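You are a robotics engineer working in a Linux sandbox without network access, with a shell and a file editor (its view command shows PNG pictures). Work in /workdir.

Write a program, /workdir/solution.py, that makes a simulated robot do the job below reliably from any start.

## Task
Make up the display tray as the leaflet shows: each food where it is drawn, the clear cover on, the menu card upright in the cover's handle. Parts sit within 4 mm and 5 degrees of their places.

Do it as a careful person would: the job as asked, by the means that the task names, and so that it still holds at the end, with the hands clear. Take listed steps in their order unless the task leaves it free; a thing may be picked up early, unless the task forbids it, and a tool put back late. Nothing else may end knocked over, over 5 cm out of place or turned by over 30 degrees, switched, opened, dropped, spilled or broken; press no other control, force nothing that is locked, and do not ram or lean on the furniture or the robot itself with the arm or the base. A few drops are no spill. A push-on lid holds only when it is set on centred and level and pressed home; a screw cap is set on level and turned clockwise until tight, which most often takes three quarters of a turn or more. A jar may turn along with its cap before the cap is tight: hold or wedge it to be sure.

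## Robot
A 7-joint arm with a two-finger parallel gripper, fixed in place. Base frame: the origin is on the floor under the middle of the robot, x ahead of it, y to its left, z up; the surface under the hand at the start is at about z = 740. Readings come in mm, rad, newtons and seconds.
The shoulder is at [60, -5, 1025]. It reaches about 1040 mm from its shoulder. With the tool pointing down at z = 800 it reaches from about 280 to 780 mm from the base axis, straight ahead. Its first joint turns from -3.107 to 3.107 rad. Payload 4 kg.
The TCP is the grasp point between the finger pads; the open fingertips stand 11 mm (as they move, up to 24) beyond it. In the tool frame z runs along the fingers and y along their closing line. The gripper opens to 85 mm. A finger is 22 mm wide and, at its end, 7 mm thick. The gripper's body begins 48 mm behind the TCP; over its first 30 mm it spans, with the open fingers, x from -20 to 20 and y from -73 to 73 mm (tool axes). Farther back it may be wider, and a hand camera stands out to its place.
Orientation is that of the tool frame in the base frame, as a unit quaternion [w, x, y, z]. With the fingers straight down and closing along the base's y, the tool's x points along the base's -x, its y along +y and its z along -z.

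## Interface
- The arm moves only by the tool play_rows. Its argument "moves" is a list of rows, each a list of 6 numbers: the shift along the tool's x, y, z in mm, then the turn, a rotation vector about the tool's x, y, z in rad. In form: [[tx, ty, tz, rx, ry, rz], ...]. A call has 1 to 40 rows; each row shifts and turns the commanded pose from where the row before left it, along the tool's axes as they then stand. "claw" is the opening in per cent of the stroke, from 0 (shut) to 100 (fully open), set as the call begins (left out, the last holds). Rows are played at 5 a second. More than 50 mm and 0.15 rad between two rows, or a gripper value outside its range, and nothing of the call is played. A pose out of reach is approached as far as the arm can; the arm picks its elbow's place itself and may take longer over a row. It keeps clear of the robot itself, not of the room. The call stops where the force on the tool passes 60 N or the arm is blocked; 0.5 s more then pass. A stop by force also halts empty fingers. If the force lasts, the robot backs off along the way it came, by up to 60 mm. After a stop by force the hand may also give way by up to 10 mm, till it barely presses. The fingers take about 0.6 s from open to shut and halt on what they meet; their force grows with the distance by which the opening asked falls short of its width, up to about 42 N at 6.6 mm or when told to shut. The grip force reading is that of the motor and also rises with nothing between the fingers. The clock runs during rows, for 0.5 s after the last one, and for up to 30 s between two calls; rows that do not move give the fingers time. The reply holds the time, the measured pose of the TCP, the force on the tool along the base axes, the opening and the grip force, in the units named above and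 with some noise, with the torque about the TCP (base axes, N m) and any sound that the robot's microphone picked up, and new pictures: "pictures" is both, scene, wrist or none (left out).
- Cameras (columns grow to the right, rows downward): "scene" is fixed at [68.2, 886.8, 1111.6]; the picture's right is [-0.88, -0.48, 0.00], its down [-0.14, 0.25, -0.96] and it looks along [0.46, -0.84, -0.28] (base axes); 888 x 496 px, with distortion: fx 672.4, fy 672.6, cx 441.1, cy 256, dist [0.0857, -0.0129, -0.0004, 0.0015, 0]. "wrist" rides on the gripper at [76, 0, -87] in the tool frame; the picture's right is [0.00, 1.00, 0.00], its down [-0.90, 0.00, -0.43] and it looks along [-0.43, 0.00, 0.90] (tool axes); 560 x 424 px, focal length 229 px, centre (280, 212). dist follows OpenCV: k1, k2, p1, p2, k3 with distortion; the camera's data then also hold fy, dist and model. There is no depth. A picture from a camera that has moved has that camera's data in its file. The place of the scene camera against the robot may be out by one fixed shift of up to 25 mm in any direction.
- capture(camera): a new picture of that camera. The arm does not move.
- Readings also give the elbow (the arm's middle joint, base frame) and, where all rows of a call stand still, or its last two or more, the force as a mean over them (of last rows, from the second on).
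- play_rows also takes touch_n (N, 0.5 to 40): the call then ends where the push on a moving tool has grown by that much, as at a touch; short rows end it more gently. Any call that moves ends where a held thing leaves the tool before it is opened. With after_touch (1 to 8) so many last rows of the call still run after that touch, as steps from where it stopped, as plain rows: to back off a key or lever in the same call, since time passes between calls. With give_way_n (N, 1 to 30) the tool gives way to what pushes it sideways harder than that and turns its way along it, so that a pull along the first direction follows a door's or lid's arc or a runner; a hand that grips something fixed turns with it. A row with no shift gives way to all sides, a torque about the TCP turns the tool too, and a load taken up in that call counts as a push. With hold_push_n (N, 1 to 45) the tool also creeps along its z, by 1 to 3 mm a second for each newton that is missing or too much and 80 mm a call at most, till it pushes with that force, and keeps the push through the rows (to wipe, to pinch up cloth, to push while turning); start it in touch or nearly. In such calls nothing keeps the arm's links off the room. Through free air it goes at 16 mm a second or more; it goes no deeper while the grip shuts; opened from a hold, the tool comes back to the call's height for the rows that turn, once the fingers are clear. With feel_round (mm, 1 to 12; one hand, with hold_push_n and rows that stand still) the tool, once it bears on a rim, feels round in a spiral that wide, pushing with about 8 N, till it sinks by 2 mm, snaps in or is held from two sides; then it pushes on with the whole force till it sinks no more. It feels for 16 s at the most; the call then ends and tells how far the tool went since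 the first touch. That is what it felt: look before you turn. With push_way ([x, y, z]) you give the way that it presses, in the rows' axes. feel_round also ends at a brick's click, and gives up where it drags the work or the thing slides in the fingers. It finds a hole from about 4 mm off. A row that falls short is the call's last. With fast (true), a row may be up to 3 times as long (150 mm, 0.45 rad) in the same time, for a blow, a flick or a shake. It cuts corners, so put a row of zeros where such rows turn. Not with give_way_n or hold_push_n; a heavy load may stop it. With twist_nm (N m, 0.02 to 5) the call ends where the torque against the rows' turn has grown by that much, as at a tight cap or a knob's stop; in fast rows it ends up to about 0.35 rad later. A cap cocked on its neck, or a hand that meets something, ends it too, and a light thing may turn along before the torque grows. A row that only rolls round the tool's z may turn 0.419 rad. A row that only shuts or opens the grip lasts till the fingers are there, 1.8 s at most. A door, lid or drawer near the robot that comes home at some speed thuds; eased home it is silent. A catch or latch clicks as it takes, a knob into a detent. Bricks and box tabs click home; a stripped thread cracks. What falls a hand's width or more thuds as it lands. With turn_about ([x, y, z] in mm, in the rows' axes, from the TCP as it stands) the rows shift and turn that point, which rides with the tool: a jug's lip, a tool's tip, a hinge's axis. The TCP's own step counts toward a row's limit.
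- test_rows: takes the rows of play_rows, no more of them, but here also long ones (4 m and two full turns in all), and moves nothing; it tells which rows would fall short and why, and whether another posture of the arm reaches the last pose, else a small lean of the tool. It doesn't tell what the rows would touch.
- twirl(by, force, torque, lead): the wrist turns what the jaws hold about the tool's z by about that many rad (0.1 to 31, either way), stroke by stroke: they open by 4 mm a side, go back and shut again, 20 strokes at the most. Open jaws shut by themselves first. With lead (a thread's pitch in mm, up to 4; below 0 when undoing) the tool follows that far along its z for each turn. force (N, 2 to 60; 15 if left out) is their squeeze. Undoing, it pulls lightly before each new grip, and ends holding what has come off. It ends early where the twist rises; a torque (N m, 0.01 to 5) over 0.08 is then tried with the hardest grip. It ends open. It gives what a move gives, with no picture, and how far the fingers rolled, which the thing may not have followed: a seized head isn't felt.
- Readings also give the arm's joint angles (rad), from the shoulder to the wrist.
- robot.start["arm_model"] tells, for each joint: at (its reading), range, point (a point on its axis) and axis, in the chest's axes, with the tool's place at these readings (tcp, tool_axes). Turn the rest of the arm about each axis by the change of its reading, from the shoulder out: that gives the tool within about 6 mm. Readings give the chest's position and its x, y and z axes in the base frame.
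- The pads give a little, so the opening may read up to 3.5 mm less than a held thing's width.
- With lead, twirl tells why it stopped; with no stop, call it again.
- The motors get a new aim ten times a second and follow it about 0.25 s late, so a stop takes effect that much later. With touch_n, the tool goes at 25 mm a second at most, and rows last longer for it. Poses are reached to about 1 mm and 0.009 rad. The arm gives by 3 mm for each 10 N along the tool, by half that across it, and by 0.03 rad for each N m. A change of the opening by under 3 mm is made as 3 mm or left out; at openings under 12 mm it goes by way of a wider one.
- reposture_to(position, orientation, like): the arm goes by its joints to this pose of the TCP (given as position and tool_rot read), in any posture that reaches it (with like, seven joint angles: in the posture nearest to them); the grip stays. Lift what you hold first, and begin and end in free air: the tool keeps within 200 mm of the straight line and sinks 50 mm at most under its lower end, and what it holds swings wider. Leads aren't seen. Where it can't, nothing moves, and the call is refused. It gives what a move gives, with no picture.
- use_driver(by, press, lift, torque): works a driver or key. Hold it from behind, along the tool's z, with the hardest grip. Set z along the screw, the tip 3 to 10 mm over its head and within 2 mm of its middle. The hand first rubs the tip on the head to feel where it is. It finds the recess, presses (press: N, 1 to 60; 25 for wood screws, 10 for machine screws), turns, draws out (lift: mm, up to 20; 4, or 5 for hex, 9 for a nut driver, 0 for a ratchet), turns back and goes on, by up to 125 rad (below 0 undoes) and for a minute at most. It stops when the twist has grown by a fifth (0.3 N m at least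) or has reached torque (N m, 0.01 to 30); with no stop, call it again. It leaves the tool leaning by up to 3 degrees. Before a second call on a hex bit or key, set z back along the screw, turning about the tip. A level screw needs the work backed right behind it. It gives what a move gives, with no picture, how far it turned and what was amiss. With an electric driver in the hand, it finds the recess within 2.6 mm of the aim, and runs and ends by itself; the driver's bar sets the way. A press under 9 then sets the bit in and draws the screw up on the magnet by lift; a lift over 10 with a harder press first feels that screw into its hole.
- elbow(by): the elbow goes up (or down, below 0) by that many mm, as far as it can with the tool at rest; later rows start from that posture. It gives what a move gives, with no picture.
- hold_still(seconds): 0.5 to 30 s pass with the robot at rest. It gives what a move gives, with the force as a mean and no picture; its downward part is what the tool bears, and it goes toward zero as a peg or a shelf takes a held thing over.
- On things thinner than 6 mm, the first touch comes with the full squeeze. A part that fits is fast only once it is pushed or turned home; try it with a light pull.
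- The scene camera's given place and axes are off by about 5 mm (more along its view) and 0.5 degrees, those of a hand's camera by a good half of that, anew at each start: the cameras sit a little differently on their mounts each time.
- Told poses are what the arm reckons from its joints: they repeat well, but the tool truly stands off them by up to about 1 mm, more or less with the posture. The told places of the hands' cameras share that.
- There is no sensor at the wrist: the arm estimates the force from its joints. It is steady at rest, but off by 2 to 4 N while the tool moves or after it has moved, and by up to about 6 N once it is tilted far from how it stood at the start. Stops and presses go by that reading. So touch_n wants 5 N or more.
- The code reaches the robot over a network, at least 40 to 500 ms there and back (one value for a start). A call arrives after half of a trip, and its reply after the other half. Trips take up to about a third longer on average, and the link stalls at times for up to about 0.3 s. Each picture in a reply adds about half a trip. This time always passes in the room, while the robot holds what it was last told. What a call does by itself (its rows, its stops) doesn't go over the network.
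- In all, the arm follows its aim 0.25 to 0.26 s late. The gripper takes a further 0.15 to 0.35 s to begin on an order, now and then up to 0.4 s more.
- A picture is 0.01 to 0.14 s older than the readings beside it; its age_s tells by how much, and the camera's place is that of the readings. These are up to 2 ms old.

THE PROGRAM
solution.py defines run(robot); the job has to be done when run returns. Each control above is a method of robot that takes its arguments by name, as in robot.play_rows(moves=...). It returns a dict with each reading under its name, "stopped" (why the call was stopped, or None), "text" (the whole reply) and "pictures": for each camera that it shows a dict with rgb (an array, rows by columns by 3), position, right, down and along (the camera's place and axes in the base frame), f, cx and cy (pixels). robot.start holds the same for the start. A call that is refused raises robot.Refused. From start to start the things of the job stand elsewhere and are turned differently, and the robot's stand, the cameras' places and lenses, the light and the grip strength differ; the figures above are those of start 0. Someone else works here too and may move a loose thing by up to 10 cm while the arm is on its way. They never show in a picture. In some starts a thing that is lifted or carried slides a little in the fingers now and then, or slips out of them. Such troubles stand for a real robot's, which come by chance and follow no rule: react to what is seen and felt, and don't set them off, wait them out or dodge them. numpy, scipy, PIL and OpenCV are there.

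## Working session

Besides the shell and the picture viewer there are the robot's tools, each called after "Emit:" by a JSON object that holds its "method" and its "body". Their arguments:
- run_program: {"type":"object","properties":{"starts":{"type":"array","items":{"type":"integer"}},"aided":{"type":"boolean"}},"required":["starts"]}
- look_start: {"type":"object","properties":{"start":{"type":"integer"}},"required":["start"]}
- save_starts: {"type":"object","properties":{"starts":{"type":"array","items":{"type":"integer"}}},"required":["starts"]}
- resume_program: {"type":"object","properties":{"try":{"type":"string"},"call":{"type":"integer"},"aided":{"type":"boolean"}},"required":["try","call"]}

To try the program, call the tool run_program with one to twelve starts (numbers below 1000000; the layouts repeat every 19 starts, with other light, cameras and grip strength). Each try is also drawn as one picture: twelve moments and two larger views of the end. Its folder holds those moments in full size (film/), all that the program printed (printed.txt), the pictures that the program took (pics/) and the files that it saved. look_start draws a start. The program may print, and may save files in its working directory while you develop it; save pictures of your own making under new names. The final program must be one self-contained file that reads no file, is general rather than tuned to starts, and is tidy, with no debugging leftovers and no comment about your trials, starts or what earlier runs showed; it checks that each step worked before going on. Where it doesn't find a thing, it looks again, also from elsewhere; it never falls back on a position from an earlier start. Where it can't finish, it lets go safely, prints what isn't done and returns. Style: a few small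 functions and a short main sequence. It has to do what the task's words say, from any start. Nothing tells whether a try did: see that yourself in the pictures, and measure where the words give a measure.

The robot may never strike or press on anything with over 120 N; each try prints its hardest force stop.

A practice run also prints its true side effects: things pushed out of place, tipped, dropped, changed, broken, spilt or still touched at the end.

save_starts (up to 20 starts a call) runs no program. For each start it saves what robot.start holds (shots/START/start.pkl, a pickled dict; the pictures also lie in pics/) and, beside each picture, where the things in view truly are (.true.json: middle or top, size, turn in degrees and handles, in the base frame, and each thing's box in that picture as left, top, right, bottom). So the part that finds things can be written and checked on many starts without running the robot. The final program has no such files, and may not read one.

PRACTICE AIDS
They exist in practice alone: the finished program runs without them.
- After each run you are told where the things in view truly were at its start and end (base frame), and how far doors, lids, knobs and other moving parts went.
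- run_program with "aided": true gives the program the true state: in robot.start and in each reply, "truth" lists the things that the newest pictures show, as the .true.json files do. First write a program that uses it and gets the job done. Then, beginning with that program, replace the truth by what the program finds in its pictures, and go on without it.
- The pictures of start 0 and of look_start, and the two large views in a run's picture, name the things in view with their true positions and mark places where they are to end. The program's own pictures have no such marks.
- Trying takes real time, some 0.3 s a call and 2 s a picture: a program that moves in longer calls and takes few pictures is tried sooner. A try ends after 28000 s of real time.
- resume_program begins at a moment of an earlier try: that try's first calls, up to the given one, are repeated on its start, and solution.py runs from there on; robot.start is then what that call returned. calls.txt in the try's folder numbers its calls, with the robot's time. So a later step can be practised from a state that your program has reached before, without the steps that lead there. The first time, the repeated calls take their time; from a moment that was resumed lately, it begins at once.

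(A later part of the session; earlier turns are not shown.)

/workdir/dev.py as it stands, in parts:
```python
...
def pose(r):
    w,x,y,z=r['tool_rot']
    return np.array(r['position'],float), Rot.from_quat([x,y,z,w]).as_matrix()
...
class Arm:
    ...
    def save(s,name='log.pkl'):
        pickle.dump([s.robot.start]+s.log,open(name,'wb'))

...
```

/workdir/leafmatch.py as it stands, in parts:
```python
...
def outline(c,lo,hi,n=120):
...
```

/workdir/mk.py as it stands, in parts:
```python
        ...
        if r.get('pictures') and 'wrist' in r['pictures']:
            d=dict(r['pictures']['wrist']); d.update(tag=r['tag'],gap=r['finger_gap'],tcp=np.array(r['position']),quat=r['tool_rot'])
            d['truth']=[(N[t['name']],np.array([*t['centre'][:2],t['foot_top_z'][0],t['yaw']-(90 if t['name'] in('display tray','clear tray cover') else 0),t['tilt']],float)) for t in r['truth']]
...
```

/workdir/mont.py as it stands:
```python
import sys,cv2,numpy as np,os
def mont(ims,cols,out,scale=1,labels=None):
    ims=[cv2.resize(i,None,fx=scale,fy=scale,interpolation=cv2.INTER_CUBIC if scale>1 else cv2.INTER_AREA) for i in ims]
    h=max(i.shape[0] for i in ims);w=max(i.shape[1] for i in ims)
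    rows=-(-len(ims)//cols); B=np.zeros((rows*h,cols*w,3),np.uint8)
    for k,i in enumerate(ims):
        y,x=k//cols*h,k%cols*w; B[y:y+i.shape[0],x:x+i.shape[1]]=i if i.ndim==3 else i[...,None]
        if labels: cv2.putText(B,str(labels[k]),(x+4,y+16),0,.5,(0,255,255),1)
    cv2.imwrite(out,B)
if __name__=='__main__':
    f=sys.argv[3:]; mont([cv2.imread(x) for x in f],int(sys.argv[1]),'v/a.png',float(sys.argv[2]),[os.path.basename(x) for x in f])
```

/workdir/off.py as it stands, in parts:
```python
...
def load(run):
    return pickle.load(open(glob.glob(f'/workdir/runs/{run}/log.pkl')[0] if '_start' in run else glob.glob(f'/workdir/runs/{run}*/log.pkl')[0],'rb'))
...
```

```bash
cd /workdir; cat > vis.py <<'E'
import cv2
import numpy as np
from scipy.spatial.transform import Rotation


def wrap(angle, period=360):
    return (angle + period / 2) % period - period / 2


def turn(axes, *angles):
    return Rotation.from_euler(axes, angles if len(angles) > 1 else angles[0], degrees=True).as_matrix()


def placed(points, pose):
    """Points of a thing's own frame in the base frame. A pose is x, y, z, yaw, roll, pitch."""
    return points @ turn('ZXY', *pose[3:]).T + pose[:3]


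def even(corners, step):
    """A closed polygon as evenly spaced points."""
    loop = np.vstack([corners, corners[:1]])
    way = np.r_[0, np.cumsum(np.linalg.norm(np.diff(loop, axis=0), axis=1))]
    at = np.linspace(0, way[-1], int(way[-1] / step), endpoint=False)
    return np.c_[np.interp(at, way, loop[:, 0]), np.interp(at, way, loop[:, 1])]


def oblong(a, b, r, x=0, y=0, step=3):
    t = np.linspace(0, np.pi / 2, 7)
    arc = np.c_[a - r + r * np.cos(t), b - r + r * np.sin(t)]
    return even(np.vstack([arc, arc[::-1] * [-1, 1], -arc, arc[::-1] * [1, -1]]), step) + [x, y]


def star(radii, x=0, y=0, step=1.5):
    t = np.arange(len(radii)) * 2 * np.pi / len(radii)
    return even(np.c_[np.cos(t), np.sin(t)] * np.array(radii)[:, None], step) + [x, y]


def solid(outline, *levels):
    """Copies of an outline, stacked at the given (height, scale) levels."""
    middle = outline.mean(0)
    return np.array([np.c_[middle + (outline - middle) * s, np.full(len(outline), z)] for z, s in levels])


class View:
    """A white-balanced picture of the hand camera and where it was taken from."""
    mount = np.zeros(6)
    balance = np.ones(3)

    def __init__(self, picture, gap):
        self.rgb = cv2.GaussianBlur((picture['rgb'] * View.balance).astype(np.float32), (0, 0), .6)
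        u, _, vt = np.linalg.svd(np.array([picture[k] for k in ('right', 'down', 'along')]).T)
        self.axes, self.place, self.f = u @ vt, np.array(picture['position']), picture['f']
        self.centre = np.array([picture['cx'], picture['cy']]) - .5
        self.gap = gap

    def project(self, points, mount=None):
        mount = View.mount if mount is None else mount
        seen = ((points - self.place) @ self.axes - mount[:3]) @ turn('XYZ', *mount[3:])
        return seen[..., :2] / np.maximum(seen[..., 2:], 1) * self.f + self.centre

    def sample(self, uv):
        return cv2.remap(self.rgb, uv.astype(np.float32), None, cv2.INTER_CUBIC, borderMode=cv2.BORDER_REPLICATE)

    def shows(self, uv):
        """Which pixels lie in the picture and clear of the fingers."""
        side, row = np.abs(uv[..., 0] - self.centre[0]), uv[..., 1]
        beside = side - .95 * self.gap
        return (side < 275) & (row > 3) & (row < np.where(beside < -7, 340, 238 + np.maximum(0, beside - 30) * .4))

    def scale(self, pose):
        return np.linalg.norm(pose[:3] - self.place) / self.f


def silhouette(rings, pose, view):
    """The points of a solid that lie on its outline in a view, their pixels and outward normals."""
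    uv = view.project(placed(rings, pose))
    along = (np.roll(uv, -1, 1) - np.roll(uv, 1, 1)).mean(0)
    normal = along[:, ::-1] * [1, -1] / (np.linalg.norm(along, axis=1, keepdims=True) + 1e-9)
    normal *= np.sign(((uv - uv.mean(1, keepdims=True)) * normal).sum())
    pick = (uv * normal).sum(2).argmax(0), np.arange(len(normal))
    keep = view.shows(uv[pick])
    return rings[pick][keep], uv[pick][keep], normal[keep]


CUES = dict(any=None, warm=((1, 0, -1), .16), steel=((.5, -1, .5), .03), blue=((-1, 0, 1), .12), bright=((1, 1, 1), 0))


def edges(view, uv, normal, cue, span):
    """How far along each normal the best edge lies (pixels), NaN where there is none."""
    steps = np.arange(-span - 2.5, span + 2.6, .25)
    line = view.sample(uv[:, None] + normal[:, None] * steps[:, None])
    drop = line[:, 6:-14] - line[:, 14:-6]
    strength = np.linalg.norm(drop, axis=2)
    if cue == 'steel':
        strength = 4 * drop @ CUES[cue][0]
    elif cue == 'bright':
        strength = drop.sum(2) / 1.7
    elif cue != 'any':
        tint, full = CUES[cue]
        share = line @ tint / (line.sum(2) + 30)
        strength *= np.clip((share[:, :-20] - share[:, 20:]) / full, 0, 1)
    best = strength.argmax(1)
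    good = (strength.max(1) > 10) & (best > 0) & (best < strength.shape[1] - 1)
    return np.where(good, steps[10:-10][best], np.nan)


def fit(shape, guess, views, slack, spans=(6, 4, 2.5, 2, 2), mount_slack=np.zeros(6)):
    """Draws a shape's outline onto the edges in the views."""
    start = np.r_[guess, View.mount]
    slack = np.r_[slack, mount_slack]
    free, x = np.flatnonzero(slack), start.copy()
    for span in spans:
        matches, shares = [], []
        for view in views:
            found = []
            for rings, cue in shape:
                points, uv, normal = silhouette(rings, x[:6], view)
                if len(points):
                    found.append(np.c_[points, uv, normal, edges(view, uv, normal, cue, span)])
            found = np.vstack(found + [np.zeros((0, 8))])
            shares.append(np.sum(np.abs(found[:, 7]) < 1) / max(len(found), 30))
            matches.append((view, found[np.isfinite(found[:, 7])]))

        def misses(x):
            return np.concatenate([((v.project(placed(m[:, :3], x[:6]), x[6:]) - m[:, 3:5]) * m[:, 5:7]).sum(1) - m[:, 7]
                                   for v, m in matches])
        miss = misses(x)
        slope = np.array([(misses(x + .05 * np.eye(12)[k]) - miss) / .05 for k in free]).T
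        step = np.zeros(len(free))
        for _ in range(5):
            weighted = slope.T / (1 + ((miss + slope @ step) / (span / 4)) ** 2)
            step = -np.linalg.solve(weighted @ slope + np.diag(slack[free] ** -2.), weighted @ miss + (x - start)[free] / slack[free] ** 2)
        x[free] += step
    return x[:6], shares, x[6:]
E
cat > dd.py <<'E'
import pickle,numpy as np,cv2,os
from vis import *
from mont import mont
np.set_printoptions(suppress=True,precision=2,linewidth=170)
def balance(pictures):
    c=np.log(np.concatenate([p['rgb'][:240:4,::4].reshape(-1,3) for p in pictures])+8.); g=c[(c[:,0]+c[:,2]-2*c[:,1]<-.2)&(c[:,1]>3.5)]
    return np.exp(np.array([-.16,0,-.15])-np.median(g-g[:,1:2],0))
def data(s,cal=True):
    D=pickle.load(open(f'/workdir/ds/{s}.pkl','rb')); View.balance=balance([d for d in D if d['tag']=='survey'])
    View.mount=np.load(f'/workdir/ds/cal{s}.npy') if cal and os.path.exists(f'/workdir/ds/cal{s}.npy') else np.zeros(6)
    return D
def V(d): return View(d,d['gap'])
def tr(d,n,near=None):
    T=[np.r_[p[:4],0,0] for m,p in d['truth'] if m==n]
    if not T: return None
    return T[0] if near is None else min(T,key=lambda p:np.linalg.norm(p[:3]-near[:3]))
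def tagged(D,*t): return [d for d in D if d['tag'] in t]
def draw(v,shape,pose,box=None,z=2):
    im=np.ascontiguousarray(v.rgb[...,::-1].clip(0,255).astype(np.uint8)); o=np.zeros(2)
    if box:
        c=v.project(placed(np.concatenate([r.reshape(-1,3) for r,_ in shape]).mean(0),pose)); o=np.round(c-np.array(box)/2); im=cv2.warpAffine(im,np.float32([[1,0,-o[0]],[0,1,-o[1]]]),box)
    im=cv2.resize(im,None,fx=z,fy=z,interpolation=cv2.INTER_CUBIC)
    for r,cue in shape:
        X,uv,N=silhouette(r,pose,v)
        if not len(X): continue
        e=edges(v,uv,N,cue,2)
        for u,k in zip(uv,e): cv2.circle(im,tuple(np.round((u-o+.5)*z-.5).astype(int)),0,(255,255,0) if abs(k)<1 else (255,0,255),2 if z>=2 else 1)
    return im
def top(v,pose,z,W,H,S):
    u,w=np.meshgrid((np.arange(int(W*S))+.5)/S-W/2,H/2-(np.arange(int(H*S))+.5)/S)
    uv=v.project(placed(np.stack([u,w,z+0*u],-1),pose)); return v.sample(uv),v.shows(uv)
E
cat > t.py <<'E'
from dd import *
for z,a,r in ((46,148,15),(44,148,15),(42,148,15),(44,147.5,15),(44,148,12),(44,148,18)):
  sh=[(solid(oblong(a,a-40,r),(z,1)),'steel')]; E=[];M=[]
  for s in range(0,19,2):
    D=data(s,False); T=tagged(D,'tray'); t=tr(T[0],'tray')
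    p,q,m=fit(sh,t,[V(d) for d in T],[20,20,0,5,0,0],(10,6,4,2.5,2,2),[3,3,3,.4,.4,.4]); E.append(np.r_[(p-t)[[0,1,3]],np.mean(q)]); M.append(m)
  print(z,a,r,np.mean(E,0),np.std(E,0),'mount',np.mean(M,0),np.std(M,0))
E
time python t.py
```

```text
46 148 15 [ 0.46 -0.06 -0.03  0.21] [0.87 0.54 0.22 0.17] mount [-0.47  0.2  -1.29 -0.08  0.07  0.03] [1.26 1.02 1.95 0.13 0.15 0.05]
44 148 15 [ 0.31 -0.08 -0.02  0.29] [0.78 0.56 0.26 0.16] mount [-0.59 -0.47 -0.91 -0.09  0.08  0.04] [1.28 1.1  1.9  0.13 0.13 0.04]
42 148 15 [ 0.26 -0.15  0.03  0.32] [0.79 0.63 0.17 0.28] mount [-0.21 -0.95  0.01 -0.06 -0.    0.01] [1.21 0.88 1.1  0.18 0.16 0.07]
44 147.5 15 [ 0.32 -0.14 -0.01  0.34] [0.82 0.6  0.21 0.26] mount [-0.37 -0.79 -0.77 -0.07  0.03  0.02] [1.09 1.08 1.38 0.18 0.11 0.06]
44 148 12 [ 0.29 -0.07 -0.05  0.29] [0.76 0.58 0.24 0.16] mount [-0.67 -0.52 -0.96 -0.07  0.08  0.04] [1.28 0.87 1.52 0.11 0.12 0.06]
44 148 18 [ 0.35 -0.05 -0.01  0.29] [0.81 0.56 0.23 0.17] mount [-0.22 -0.3  -0.72 -0.07  0.03  0.02] [1.36 1.31 2.17 0.15 0.16 0.05]
real	0m4.870s
user	0m4.113s
sys	0m0.650s
```

```bash
cd /workdir; cat > t.py <<'E'
from dd import *
sh=[(solid(oblong(148,108,15),(44,1)),'steel')]; ims=[]
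for s in (10,16):
    D=data(s,False); T=tagged(D,'tray'); t=tr(T[0],'tray')
    p,q,m=fit(sh,t,[V(d) for d in T],[20,20,0,5,0,0],(10,6,4,2.5,2,2),[3,3,3,.4,.4,.4]); View.mount=m; print(q)
    v=V(T[1]); ims.append(draw(v,sh,p,z=1.6)[:500]); g=v.rgb@[-.5,1,-.5]; ims.append(cv2.resize(np.clip(g*5+100,0,255).astype(np.uint8),None,fx=1.6,fy=1.6)[:500])
mont(ims,2,'v/a.png')
E
python t.py
```

```text
[np.float64(0.2862453531598513), np.float64(0.5633187772925764), np.float64(0.3380281690140845), np.float64(0.5867768595041323)]
[np.float64(0.16853932584269662), np.float64(0.12608695652173912), np.float64(0.16845878136200718), np.float64(0.15163934426229508)]
```

View /workdir/v/a.png

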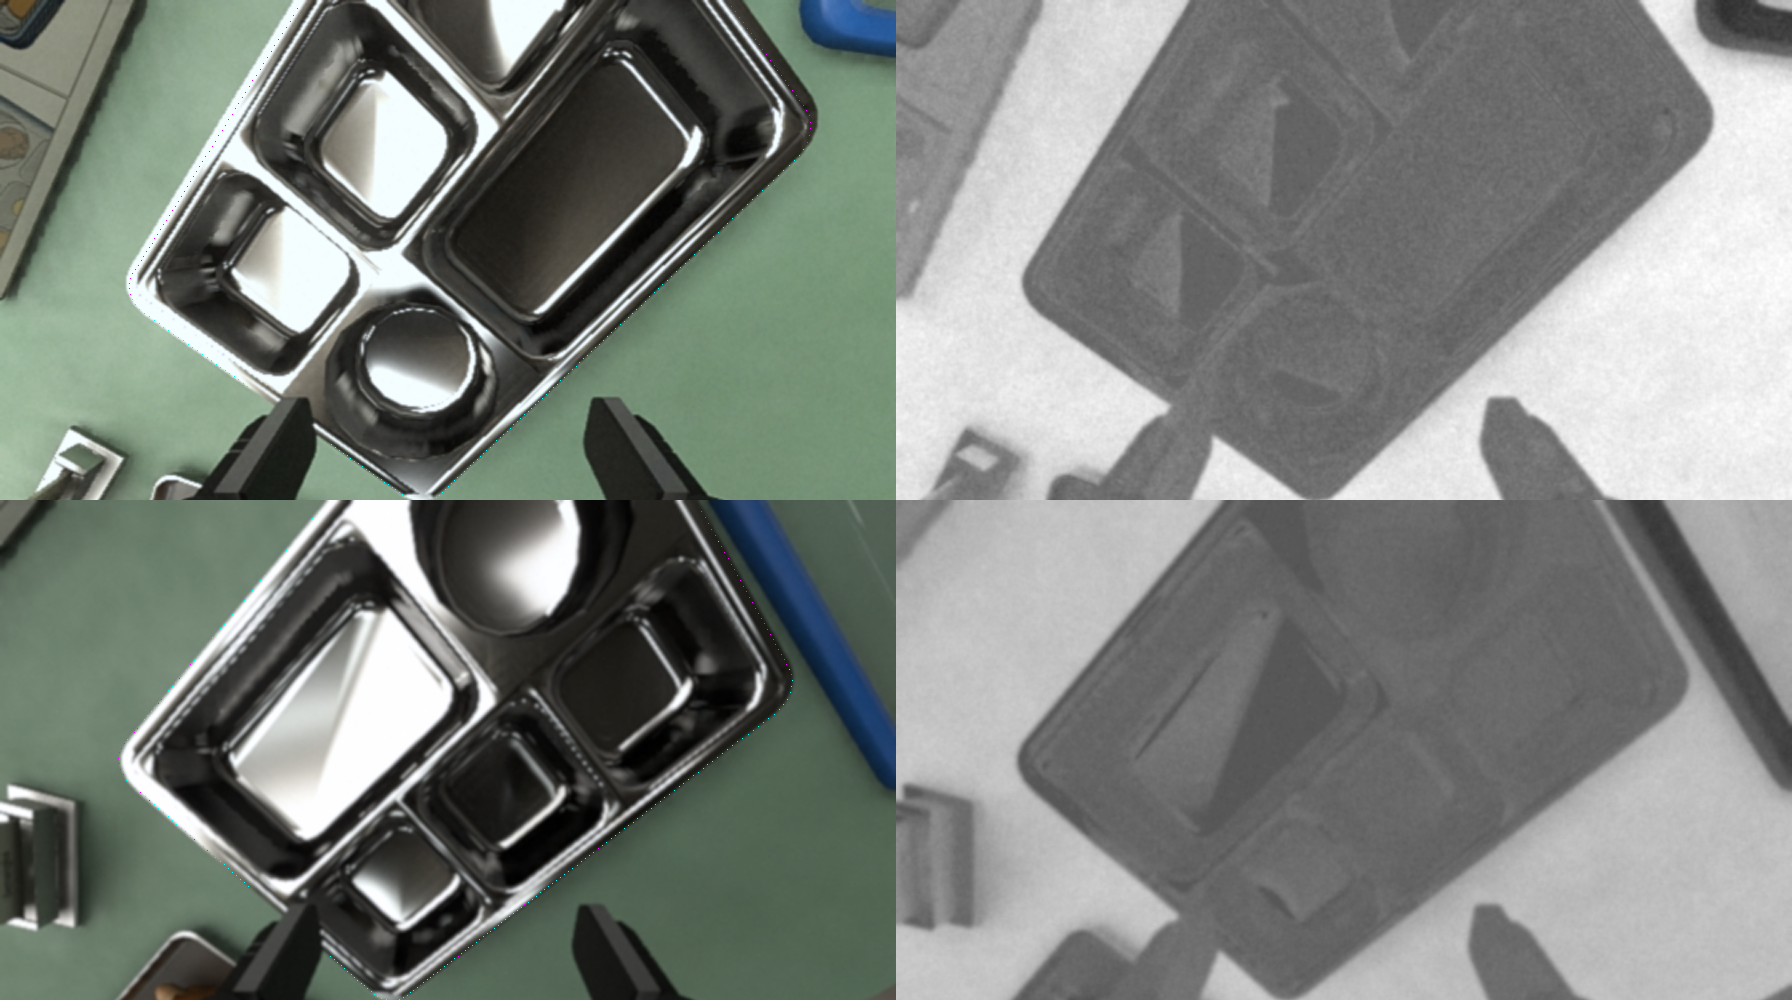

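```bash
cd /workdir; cat > t.py <<'E'
from dd import *
for z,a,b,r in ((46,148,108,15),(46,149,109,15),(46,150,110,15),(44,150,110,15),(44,150.5,110.5,15),(44,151,111,15),(44,150,110,18),(44,150,110,12)):
  sh=[(solid(oblong(a,b,r),(z,1)),'steel')]; E=[];M=[]
  for s in range(0,19,2):
    D=data(s,False); T=tagged(D,'tray'); t=tr(T[0],'tray')
    p,q,m=fit(sh,t,[V(d) for d in T],[20,20,0,5,0,0],(12,12,8,8,6,4,2.5,2,2),[3,3,3,.4,.4,.4]); E.append(np.r_[(p-t)[[0,1,3]],np.mean(q)]); M.append(m)
  print(z,a,b,r,np.mean(E,0),np.std(E,0),'mount',np.mean(M,0),np.std(M,0))
E
time python t.py
```

```text
46 148 108 15 [ 0.44 -0.05 -0.03  0.21] [0.86 0.54 0.22 0.17] mount [-0.4   0.18 -1.3  -0.08  0.06  0.03] [1.23 1.03 1.96 0.13 0.15 0.05]
46 149 109 15 [ 0.27 -0.04 -0.06  0.17] [1.88 0.55 0.24 0.15] mount [ 0.24  0.9  -1.36 -0.04 -0.02 -0.  ] [0.95 1.09 1.74 0.16 0.1  0.03]
46 150 110 15 [-0.33  0.66 -0.02  0.16] [1.68 2.03 0.22 0.14] mount [ 0.41  0.31 -0.5  -0.1  -0.06 -0.02] [0.77 0.99 0.75 0.13 0.1  0.03]
44 150 110 15 [ 0.25  0.13 -0.02  0.17] [0.62 1.45 0.21 0.16] mount [ 0.17  0.61 -0.72 -0.08 -0.03 -0.01] [1.19 0.72 1.58 0.13 0.13 0.04]
44 150.5 110.5 15 [-0.04  0.31  0.07  0.17] [1.05 1.55 0.35 0.13] mount [ 0.32  0.72 -0.4  -0.11 -0.05 -0.01] [0.94 0.75 1.25 0.15 0.1  0.03]
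44 151 111 15 [-0.24  0.74 -0.03  0.14] [1.37 2.24 0.22 0.11] mount [ 0.52  0.31 -0.22 -0.1  -0.05 -0.01] [0.94 1.06 0.86 0.11 0.11 0.03]
44 150 110 18 [-0.01 -0.27 -0.02  0.17] [1.35 0.5  0.22 0.17] mount [ 0.19  0.83 -0.8  -0.06 -0.02 -0.  ] [1.21 0.79 1.73 0.19 0.16 0.05]
44 150 110 12 [ 0.4   0.14 -0.03  0.16] [0.7  1.5  0.24 0.16] mount [ 0.19  0.64 -0.75 -0.08 -0.03 -0.01] [1.1  0.74 1.57 0.15 0.13 0.04]
real	0m7.573s
user	0m7.149s
sys	0m0.537s
```

```bash
cd /workdir; cat > t.py <<'E'
from dd import *
import matplotlib; matplotlib.use('Agg')
E
python t.py 2>&1 | tail -1; cat > t.py <<'E'
from dd import *
sh=[(solid(oblong(148,108,15),(44,1)),'steel')]; ims=[]
for s in (10,16):
    D=data(s,False); T=tagged(D,'tray'); t=tr(T[0],'tray')
    for d in T:
        v=V(d); p,q,m=fit(sh,t,[v],[20,20,20,5,5,5],(10,6,4,2.5,2,2)); print(s,p-t,q,d['age_s'])
        X,uv,N=silhouette(sh[0][0],t,v); e=edges(v,uv,N,'steel',10)
        im=np.ascontiguousarray(d['rgb'][:340,:,::-1]//2)
        for u,n,k in zip(uv,N,e):
            if np.isfinite(k): cv2.line(im,tuple(np.round(u).astype(int)),tuple(np.round(u+n*k*8).astype(int)),(0,255,255) if k>0 else (255,0,255),1)
        ims.append(im)
mont(ims,4,'v/a.png',.85)
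E
python t.py
```

```text
ModuleNotFoundError: No module named 'matplotlib'
10 [-4.78 -2.71  5.22  0.09 -0.15  0.12] [np.float64(0.9541984732824428)] 0.041
10 [ 1.54 -4.25  5.38  0.24 -0.28  0.3 ] [np.float64(0.9688888888888889)] 0.035
10 [ 3.32  2.04  4.95  0.15 -0.41 -0.43] [np.float64(0.9784172661870504)] 0.021
10 [-2.75  3.58  5.69  0.18  0.32 -0.56] [np.float64(0.9491525423728814)] 0.039
16 [ 3.39  2.74 -2.06 -0.29  0.9   0.6 ] [np.float64(0.9222222222222223)] 0.039
16 [-1.61  2.4  -1.81 -0.33 -0.05  0.1 ] [np.float64(0.9700854700854701)] 0.05
16 [-1.5  -2.37 -2.07 -0.37  0.58  0.11] [np.float64(0.9295774647887324)] 0.024
16 [ 3.54 -2.14 -1.69 -0.48  0.34  0.11] [np.float64(0.907258064516129)] 0.048
```

View /workdir/v/a.png

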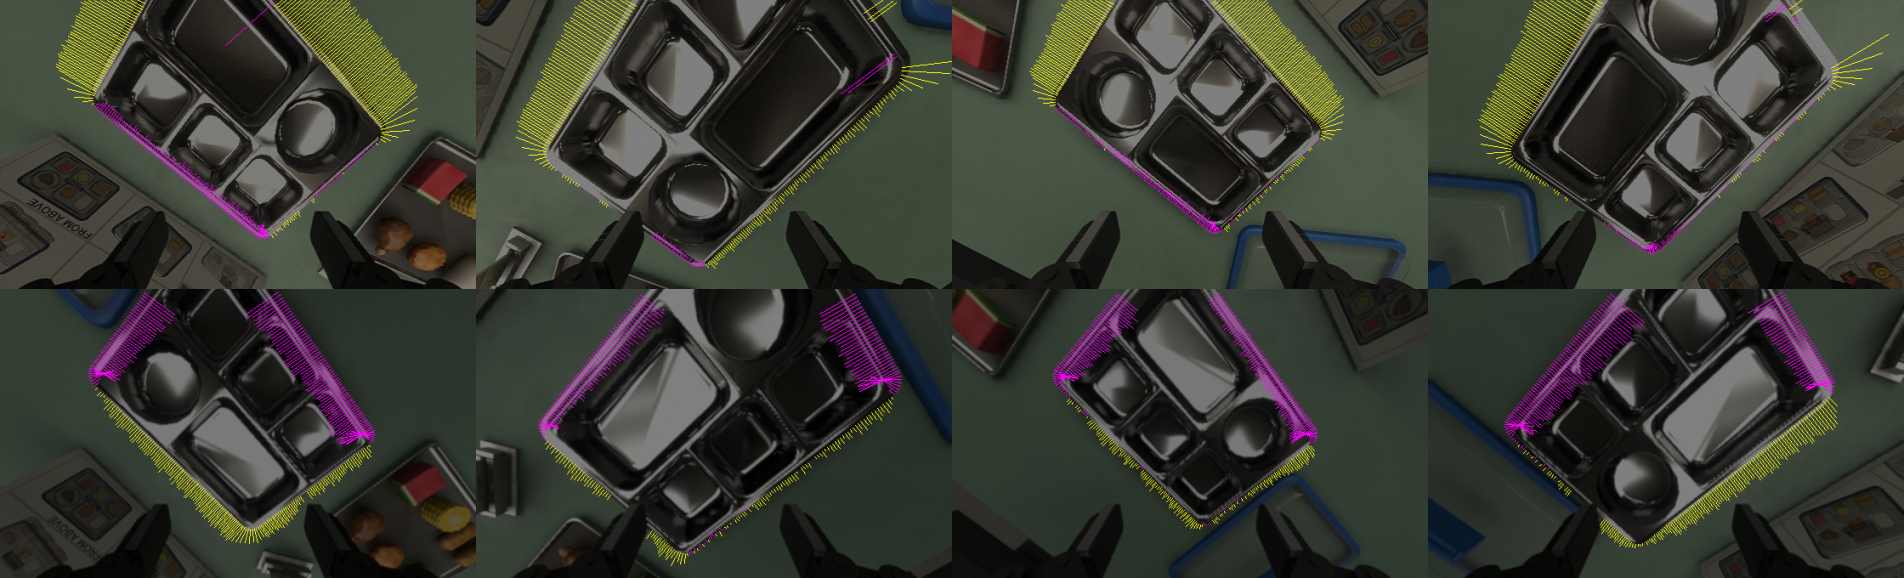

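```bash
cd /workdir; python - <<'E'
s=open('vis.py').read()
s=s.replace("        x[free] += step\n    return x[:6], shares, x[6:]","        x[free] += step\n        View.mount = x[6:].copy()\n    return x[:6], shares")
open('vis.py','w').write(s)
E
cat > t.py <<'E'
from dd import *
DS=[[d for d in data(s,False) if d['tag'] in('survey','tray')] for s in range(19)]
def run(z,a,b,r,save=False,z0=None):
  sh=[(solid(oblong(a,b,r),(z,1),(z0 or z,1)),'steel')]; E=[];M=[]
  for s,D in enumerate(DS):
    View.mount=np.zeros(6); View.balance=balance(tagged(D,'survey')); T=tagged(D,'tray'); t=tr(T[0],'tray'); vs=[V(d) for d in T]
    p,q=fit(sh,t,vs,[20,20,0,5,0,0],(14,10,6,4,2.5,2,2),[4,4,4,.4,.4,.4])
    e=[]
    for v in vs:
        X,uv,N=silhouette(sh[0][0],p,v); e.append(edges(v,uv,N,'steel',2))
    E.append(np.r_[(p-t)[[0,1,3]],np.mean(q),np.nanmean(abs(np.concatenate(e)))]); M.append(View.mount)
    if save: np.save(f'ds/cal{s}.npy',View.mount); print(s,E[-1],M[-1])
  print(z,a,b,r,np.mean(E,0).round(3).tolist(),np.std(E,0),'mount',np.mean(M,0),np.std(M,0))
for x in ((46,148,108,15),(44,148,108,15),(42,148,108,15),(44,147.5,107.5,15),(44,148.5,108.5,15),(44,148,108,18),(44,148,108,13)): run(*x)
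run(44,148,108,15,True)
E
time python t.py
```

```text
46 148 108 15 [0.362, 0.028, -0.015, 0.89, 0.407] [0.66 0.5  0.22 0.05 0.07] mount [-0.12  0.3  -2.46 -0.09  0.02 -0.02] [1.74 1.76 2.43 0.22 0.17 0.1 ]
44 148 108 15 [0.374, 0.024, -0.015, 0.889, 0.407] [0.67 0.49 0.22 0.05 0.06] mount [-0.15 -0.32 -0.56 -0.09  0.03 -0.02] [1.78 1.76 2.43 0.23 0.17 0.11]
42 148 108 15 [0.384, 0.021, -0.013, 0.889, 0.407] [0.67 0.49 0.22 0.05 0.06] mount [-0.13 -0.95  1.34 -0.1   0.03 -0.02] [1.78 1.77 2.43 0.22 0.17 0.11]
44 147.5 107.5 15 [0.377, 0.042, -0.006, 0.894, 0.396] [0.67 0.5  0.23 0.05 0.06] mount [-0.13 -0.61  0.29 -0.1   0.03 -0.02] [1.72 1.76 2.44 0.22 0.16 0.11]
44 148.5 108.5 15 [0.375, 0.012, -0.012, 0.869, 0.429] [0.66 0.5  0.23 0.05 0.06] mount [-0.1  -0.15 -1.46 -0.11  0.02 -0.02] [1.73 1.77 2.43 0.22 0.17 0.1 ]
44 148 108 18 [0.38, 0.032, -0.008, 0.917, 0.367] [0.66 0.5  0.23 0.05 0.07] mount [-0.01 -0.3  -0.43 -0.08  0.01 -0.03] [1.71 1.7  2.43 0.23 0.16 0.11]
44 148 108 13 [0.369, 0.024, -0.014, 0.861, 0.419] [0.66 0.5  0.23 0.05 0.07] mount [-0.11 -0.4  -0.56 -0.11  0.02 -0.02] [1.73 1.73 2.44 0.21 0.17 0.11]
0 [-1.34  0.12  0.03  0.92  0.38] [ 0.65 -0.27 -2.04 -0.16 -0.21 -0.02]
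1 [-0.23  0.17  0.28  0.82  0.52] [-1.93 -4.02 -1.26 -0.02  0.27  0.09]
2 [0.89 0.13 0.2  0.91 0.33] [ 1.29  3.94 -0.34 -0.14 -0.09 -0.01]
3 [ 0.59  0.48 -0.16  0.86  0.43] [-3.25 -0.68  0.31 -0.29  0.13  0.04]
4 [-0.65 -0.03 -0.1   0.93  0.33] [-1.94 -1.32 -1.84 -0.22  0.28  0.09]
5 [ 1.01 -0.02 -0.24  0.89  0.44] [ 3.02  2.68 -0.57 -0.1   0.03 -0.03]
6 [0.65 0.08 0.09 0.75 0.53] [ 2.85  0.25  3.01  0.11 -0.13  0.  ]
7 [ 0.52 -0.33 -0.1   0.95  0.32] [ 0.74  0.58  1.52 -0.08 -0.14 -0.06]
8 [ 1.    0.95 -0.02  0.93  0.36] [ 1.31  1.37 -4.13  0.08 -0.08 -0.13]
9 [0.42 0.35 0.15 0.89 0.44] [ 0.04 -0.29  1.7  -0.39  0.36  0.06]
10 [-0.55 -0.4   0.38  0.93  0.34] [-0.34  0.41  5.73 -0.47  0.03 -0.21]
11 [-0.03  0.3  -0.14  0.94  0.34] [ 0.96 -0.12  1.35 -0.47 -0.13 -0.03]
12 [ 0.51 -1.13  0.26  0.94  0.34] [-1.17 -2.58 -3.12  0.05  0.15  0.06]
13 [ 0.46 -0.14 -0.37  0.9   0.42] [-1.56 -0.47  0.63 -0.23  0.19  0.06]
14 [ 0.22 -1.05  0.26  0.88  0.42] [ 0.73 -2.21 -2.72  0.07 -0.12 -0.04]
15 [0.22 0.04 0.06 0.84 0.48] [ 0.92 -0.81 -2.19  0.42  0.21  0.12]
16 [ 0.93  0.28 -0.37  0.92  0.4 ] [ 0.26 -1.95 -2.56  0.17 -0.04 -0.02]
17 [ 1.08  0.69 -0.29  0.84  0.48] [-2.6  -0.72 -3.61  0.11  0.   -0.34]
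18 [ 1.4  -0.03 -0.2   0.85  0.45] [-2.81  0.18 -0.52 -0.18 -0.15 -0.04]
44 148 108 15 [0.374, 0.024, -0.015, 0.889, 0.407] [0.67 0.49 0.22 0.05 0.06] mount [-0.15 -0.32 -0.56 -0.09  0.03 -0.02] [1.78 1.76 2.43 0.23 0.17 0.11]
real	0m12.827s
user	0m11.676s
sys	0m0.727s
```

```bash
cd /workdir; cat > shp.py <<'E'
from vis import *
TRAY=[(solid(oblong(147.8,107.8,18),(43.5,1)),'steel')]
E
cat > t.py <<'E'
from dd import *
from shp import *
A={z:[0,0,0] for z in (41,43)}
for s in range(19):
    D=data(s,False); T=tagged(D,'tray'); t=tr(T[0],'tray'); vs=[V(d) for d in T]
    p,q=fit(TRAY,t,vs,[20,20,0,5,0,0],(14,10,6,4,2.5,2,2),[4,4,4,.4,.4,.4]); np.save(f'ds/cal{s}.npy',View.mount)
    for v in vs:
        p1,q=fit(TRAY,p,[v],[2,2,0,1,0,0],(2,2))
        for z in A:
            im,m=top(v,p1,z,310,230,3); g=im.mean(2); e=np.hypot(cv2.Sobel(g,-1,1,0),cv2.Sobel(g,-1,0,1))
            A[z][0]+=g*m; A[z][1]+=np.minimum(e,100)*m; A[z][2]+=m*1.
ims=[]
for z in A:
    g,e,m=A[z]; ims+=[(g/(m+1e-9)*1.3).clip(0,255).astype(np.uint8),(e/(m+1e-9)*3).clip(0,255).astype(np.uint8)]
mont(ims,2,'v/a.png'); pickle.dump(A,open('ds/A.pkl','wb'))
E
time python t.py
```

```text
real	0m14.668s
user	0m12.342s
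sys	0m1.301s
```

View /workdir/v/a.png

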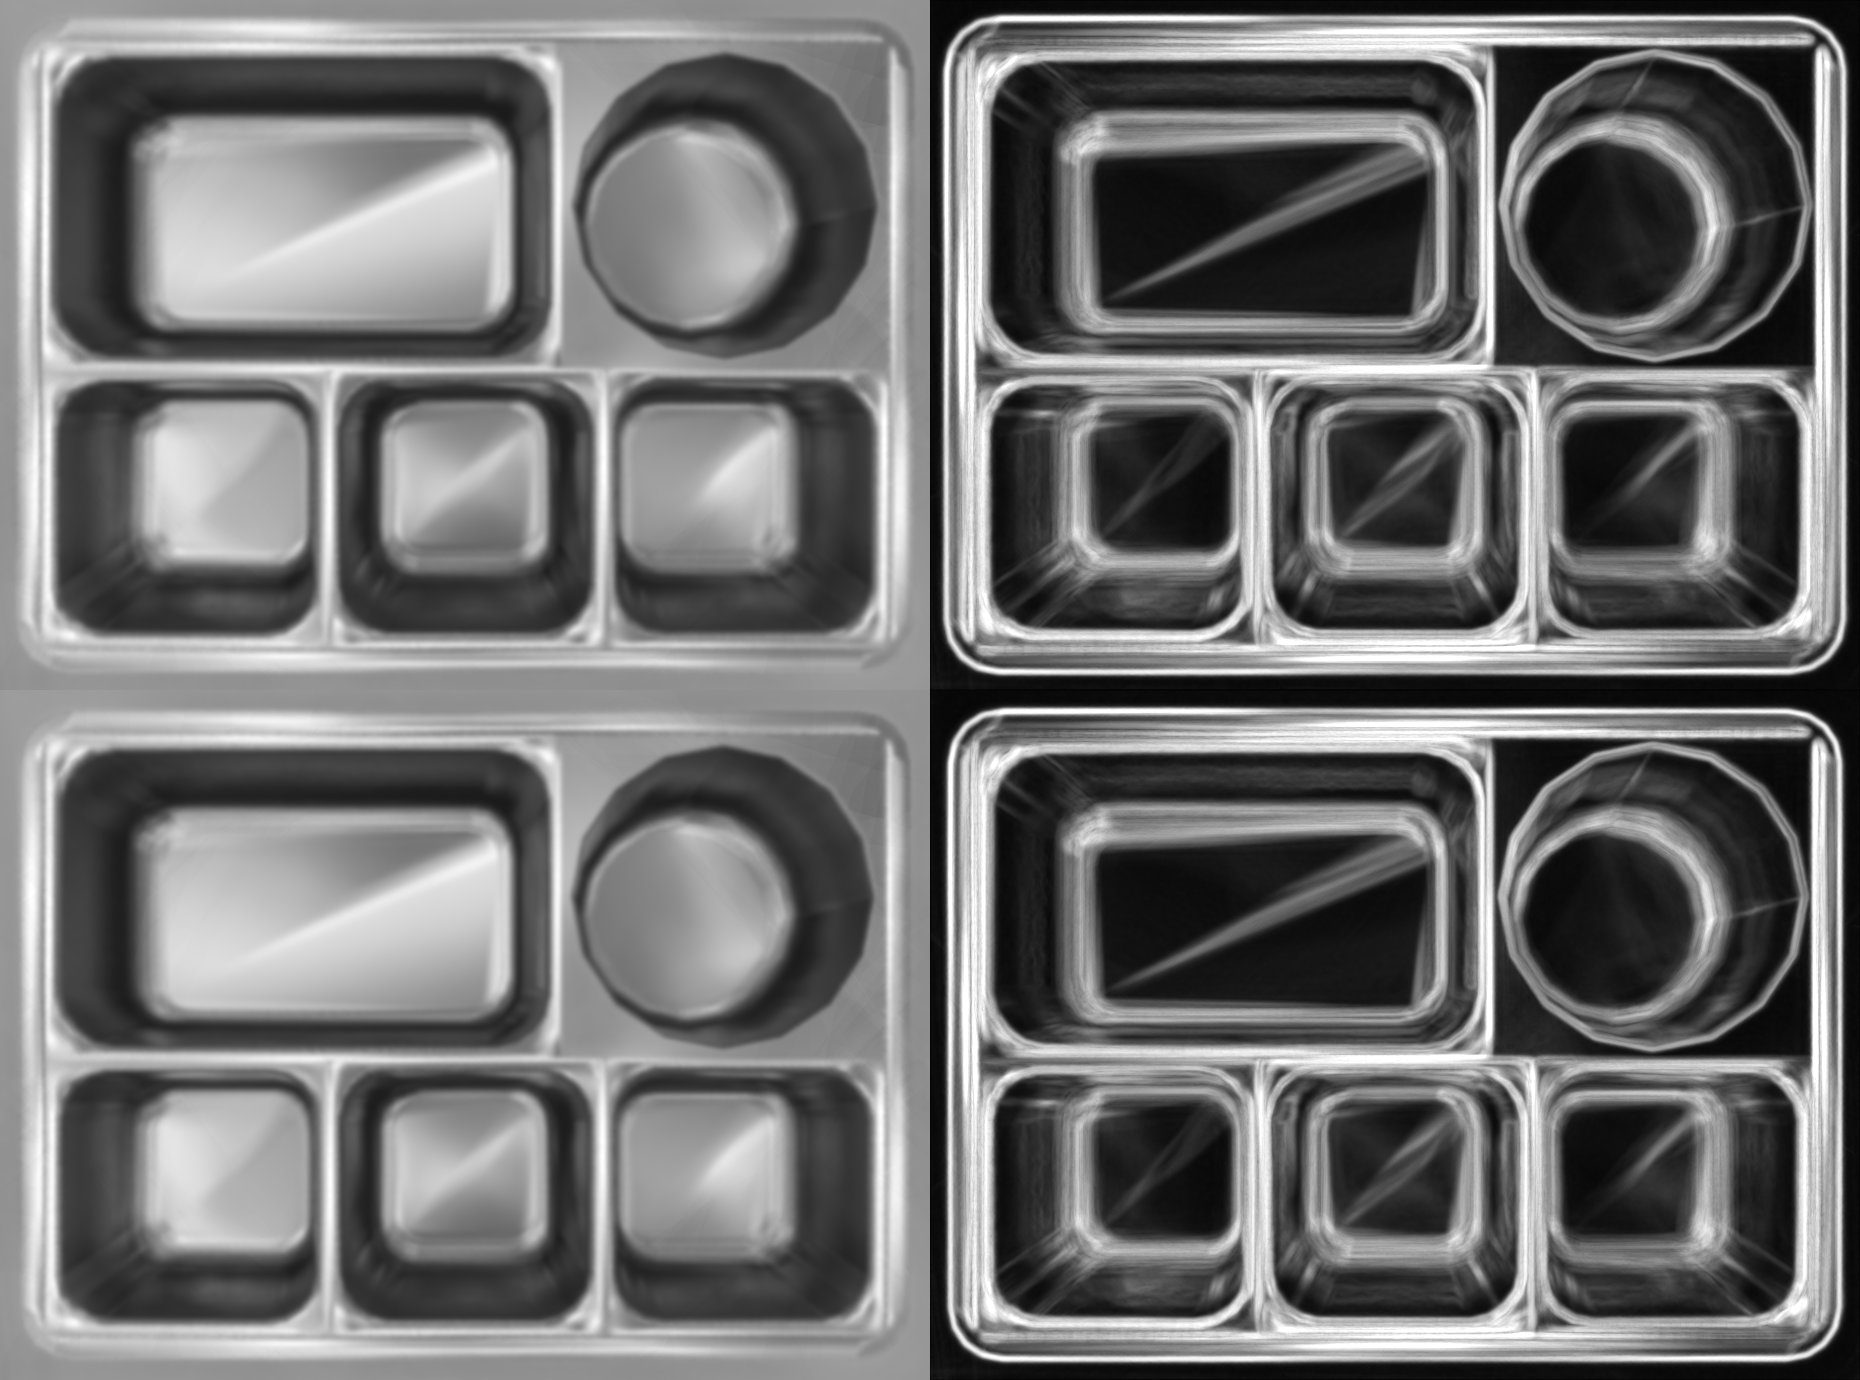

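```bash
cd /workdir; cat > t.py <<'E'
from dd import *
D=data(13); ims=[];lab=[]
for t in ('cover:top','cover:hover','cover:lift','cover:over','cover:set','cover:placed','card:hover','card:down','card:lift','card:over','card:set','card:placed'):
    d=tagged(D,t)[0]; ims.append(d['rgb'][:330,:,::-1]); lab.append(t)
mont(ims,3,'v/a.png',1.15,lab)
E
python t.py
```

```text
(no output)
```

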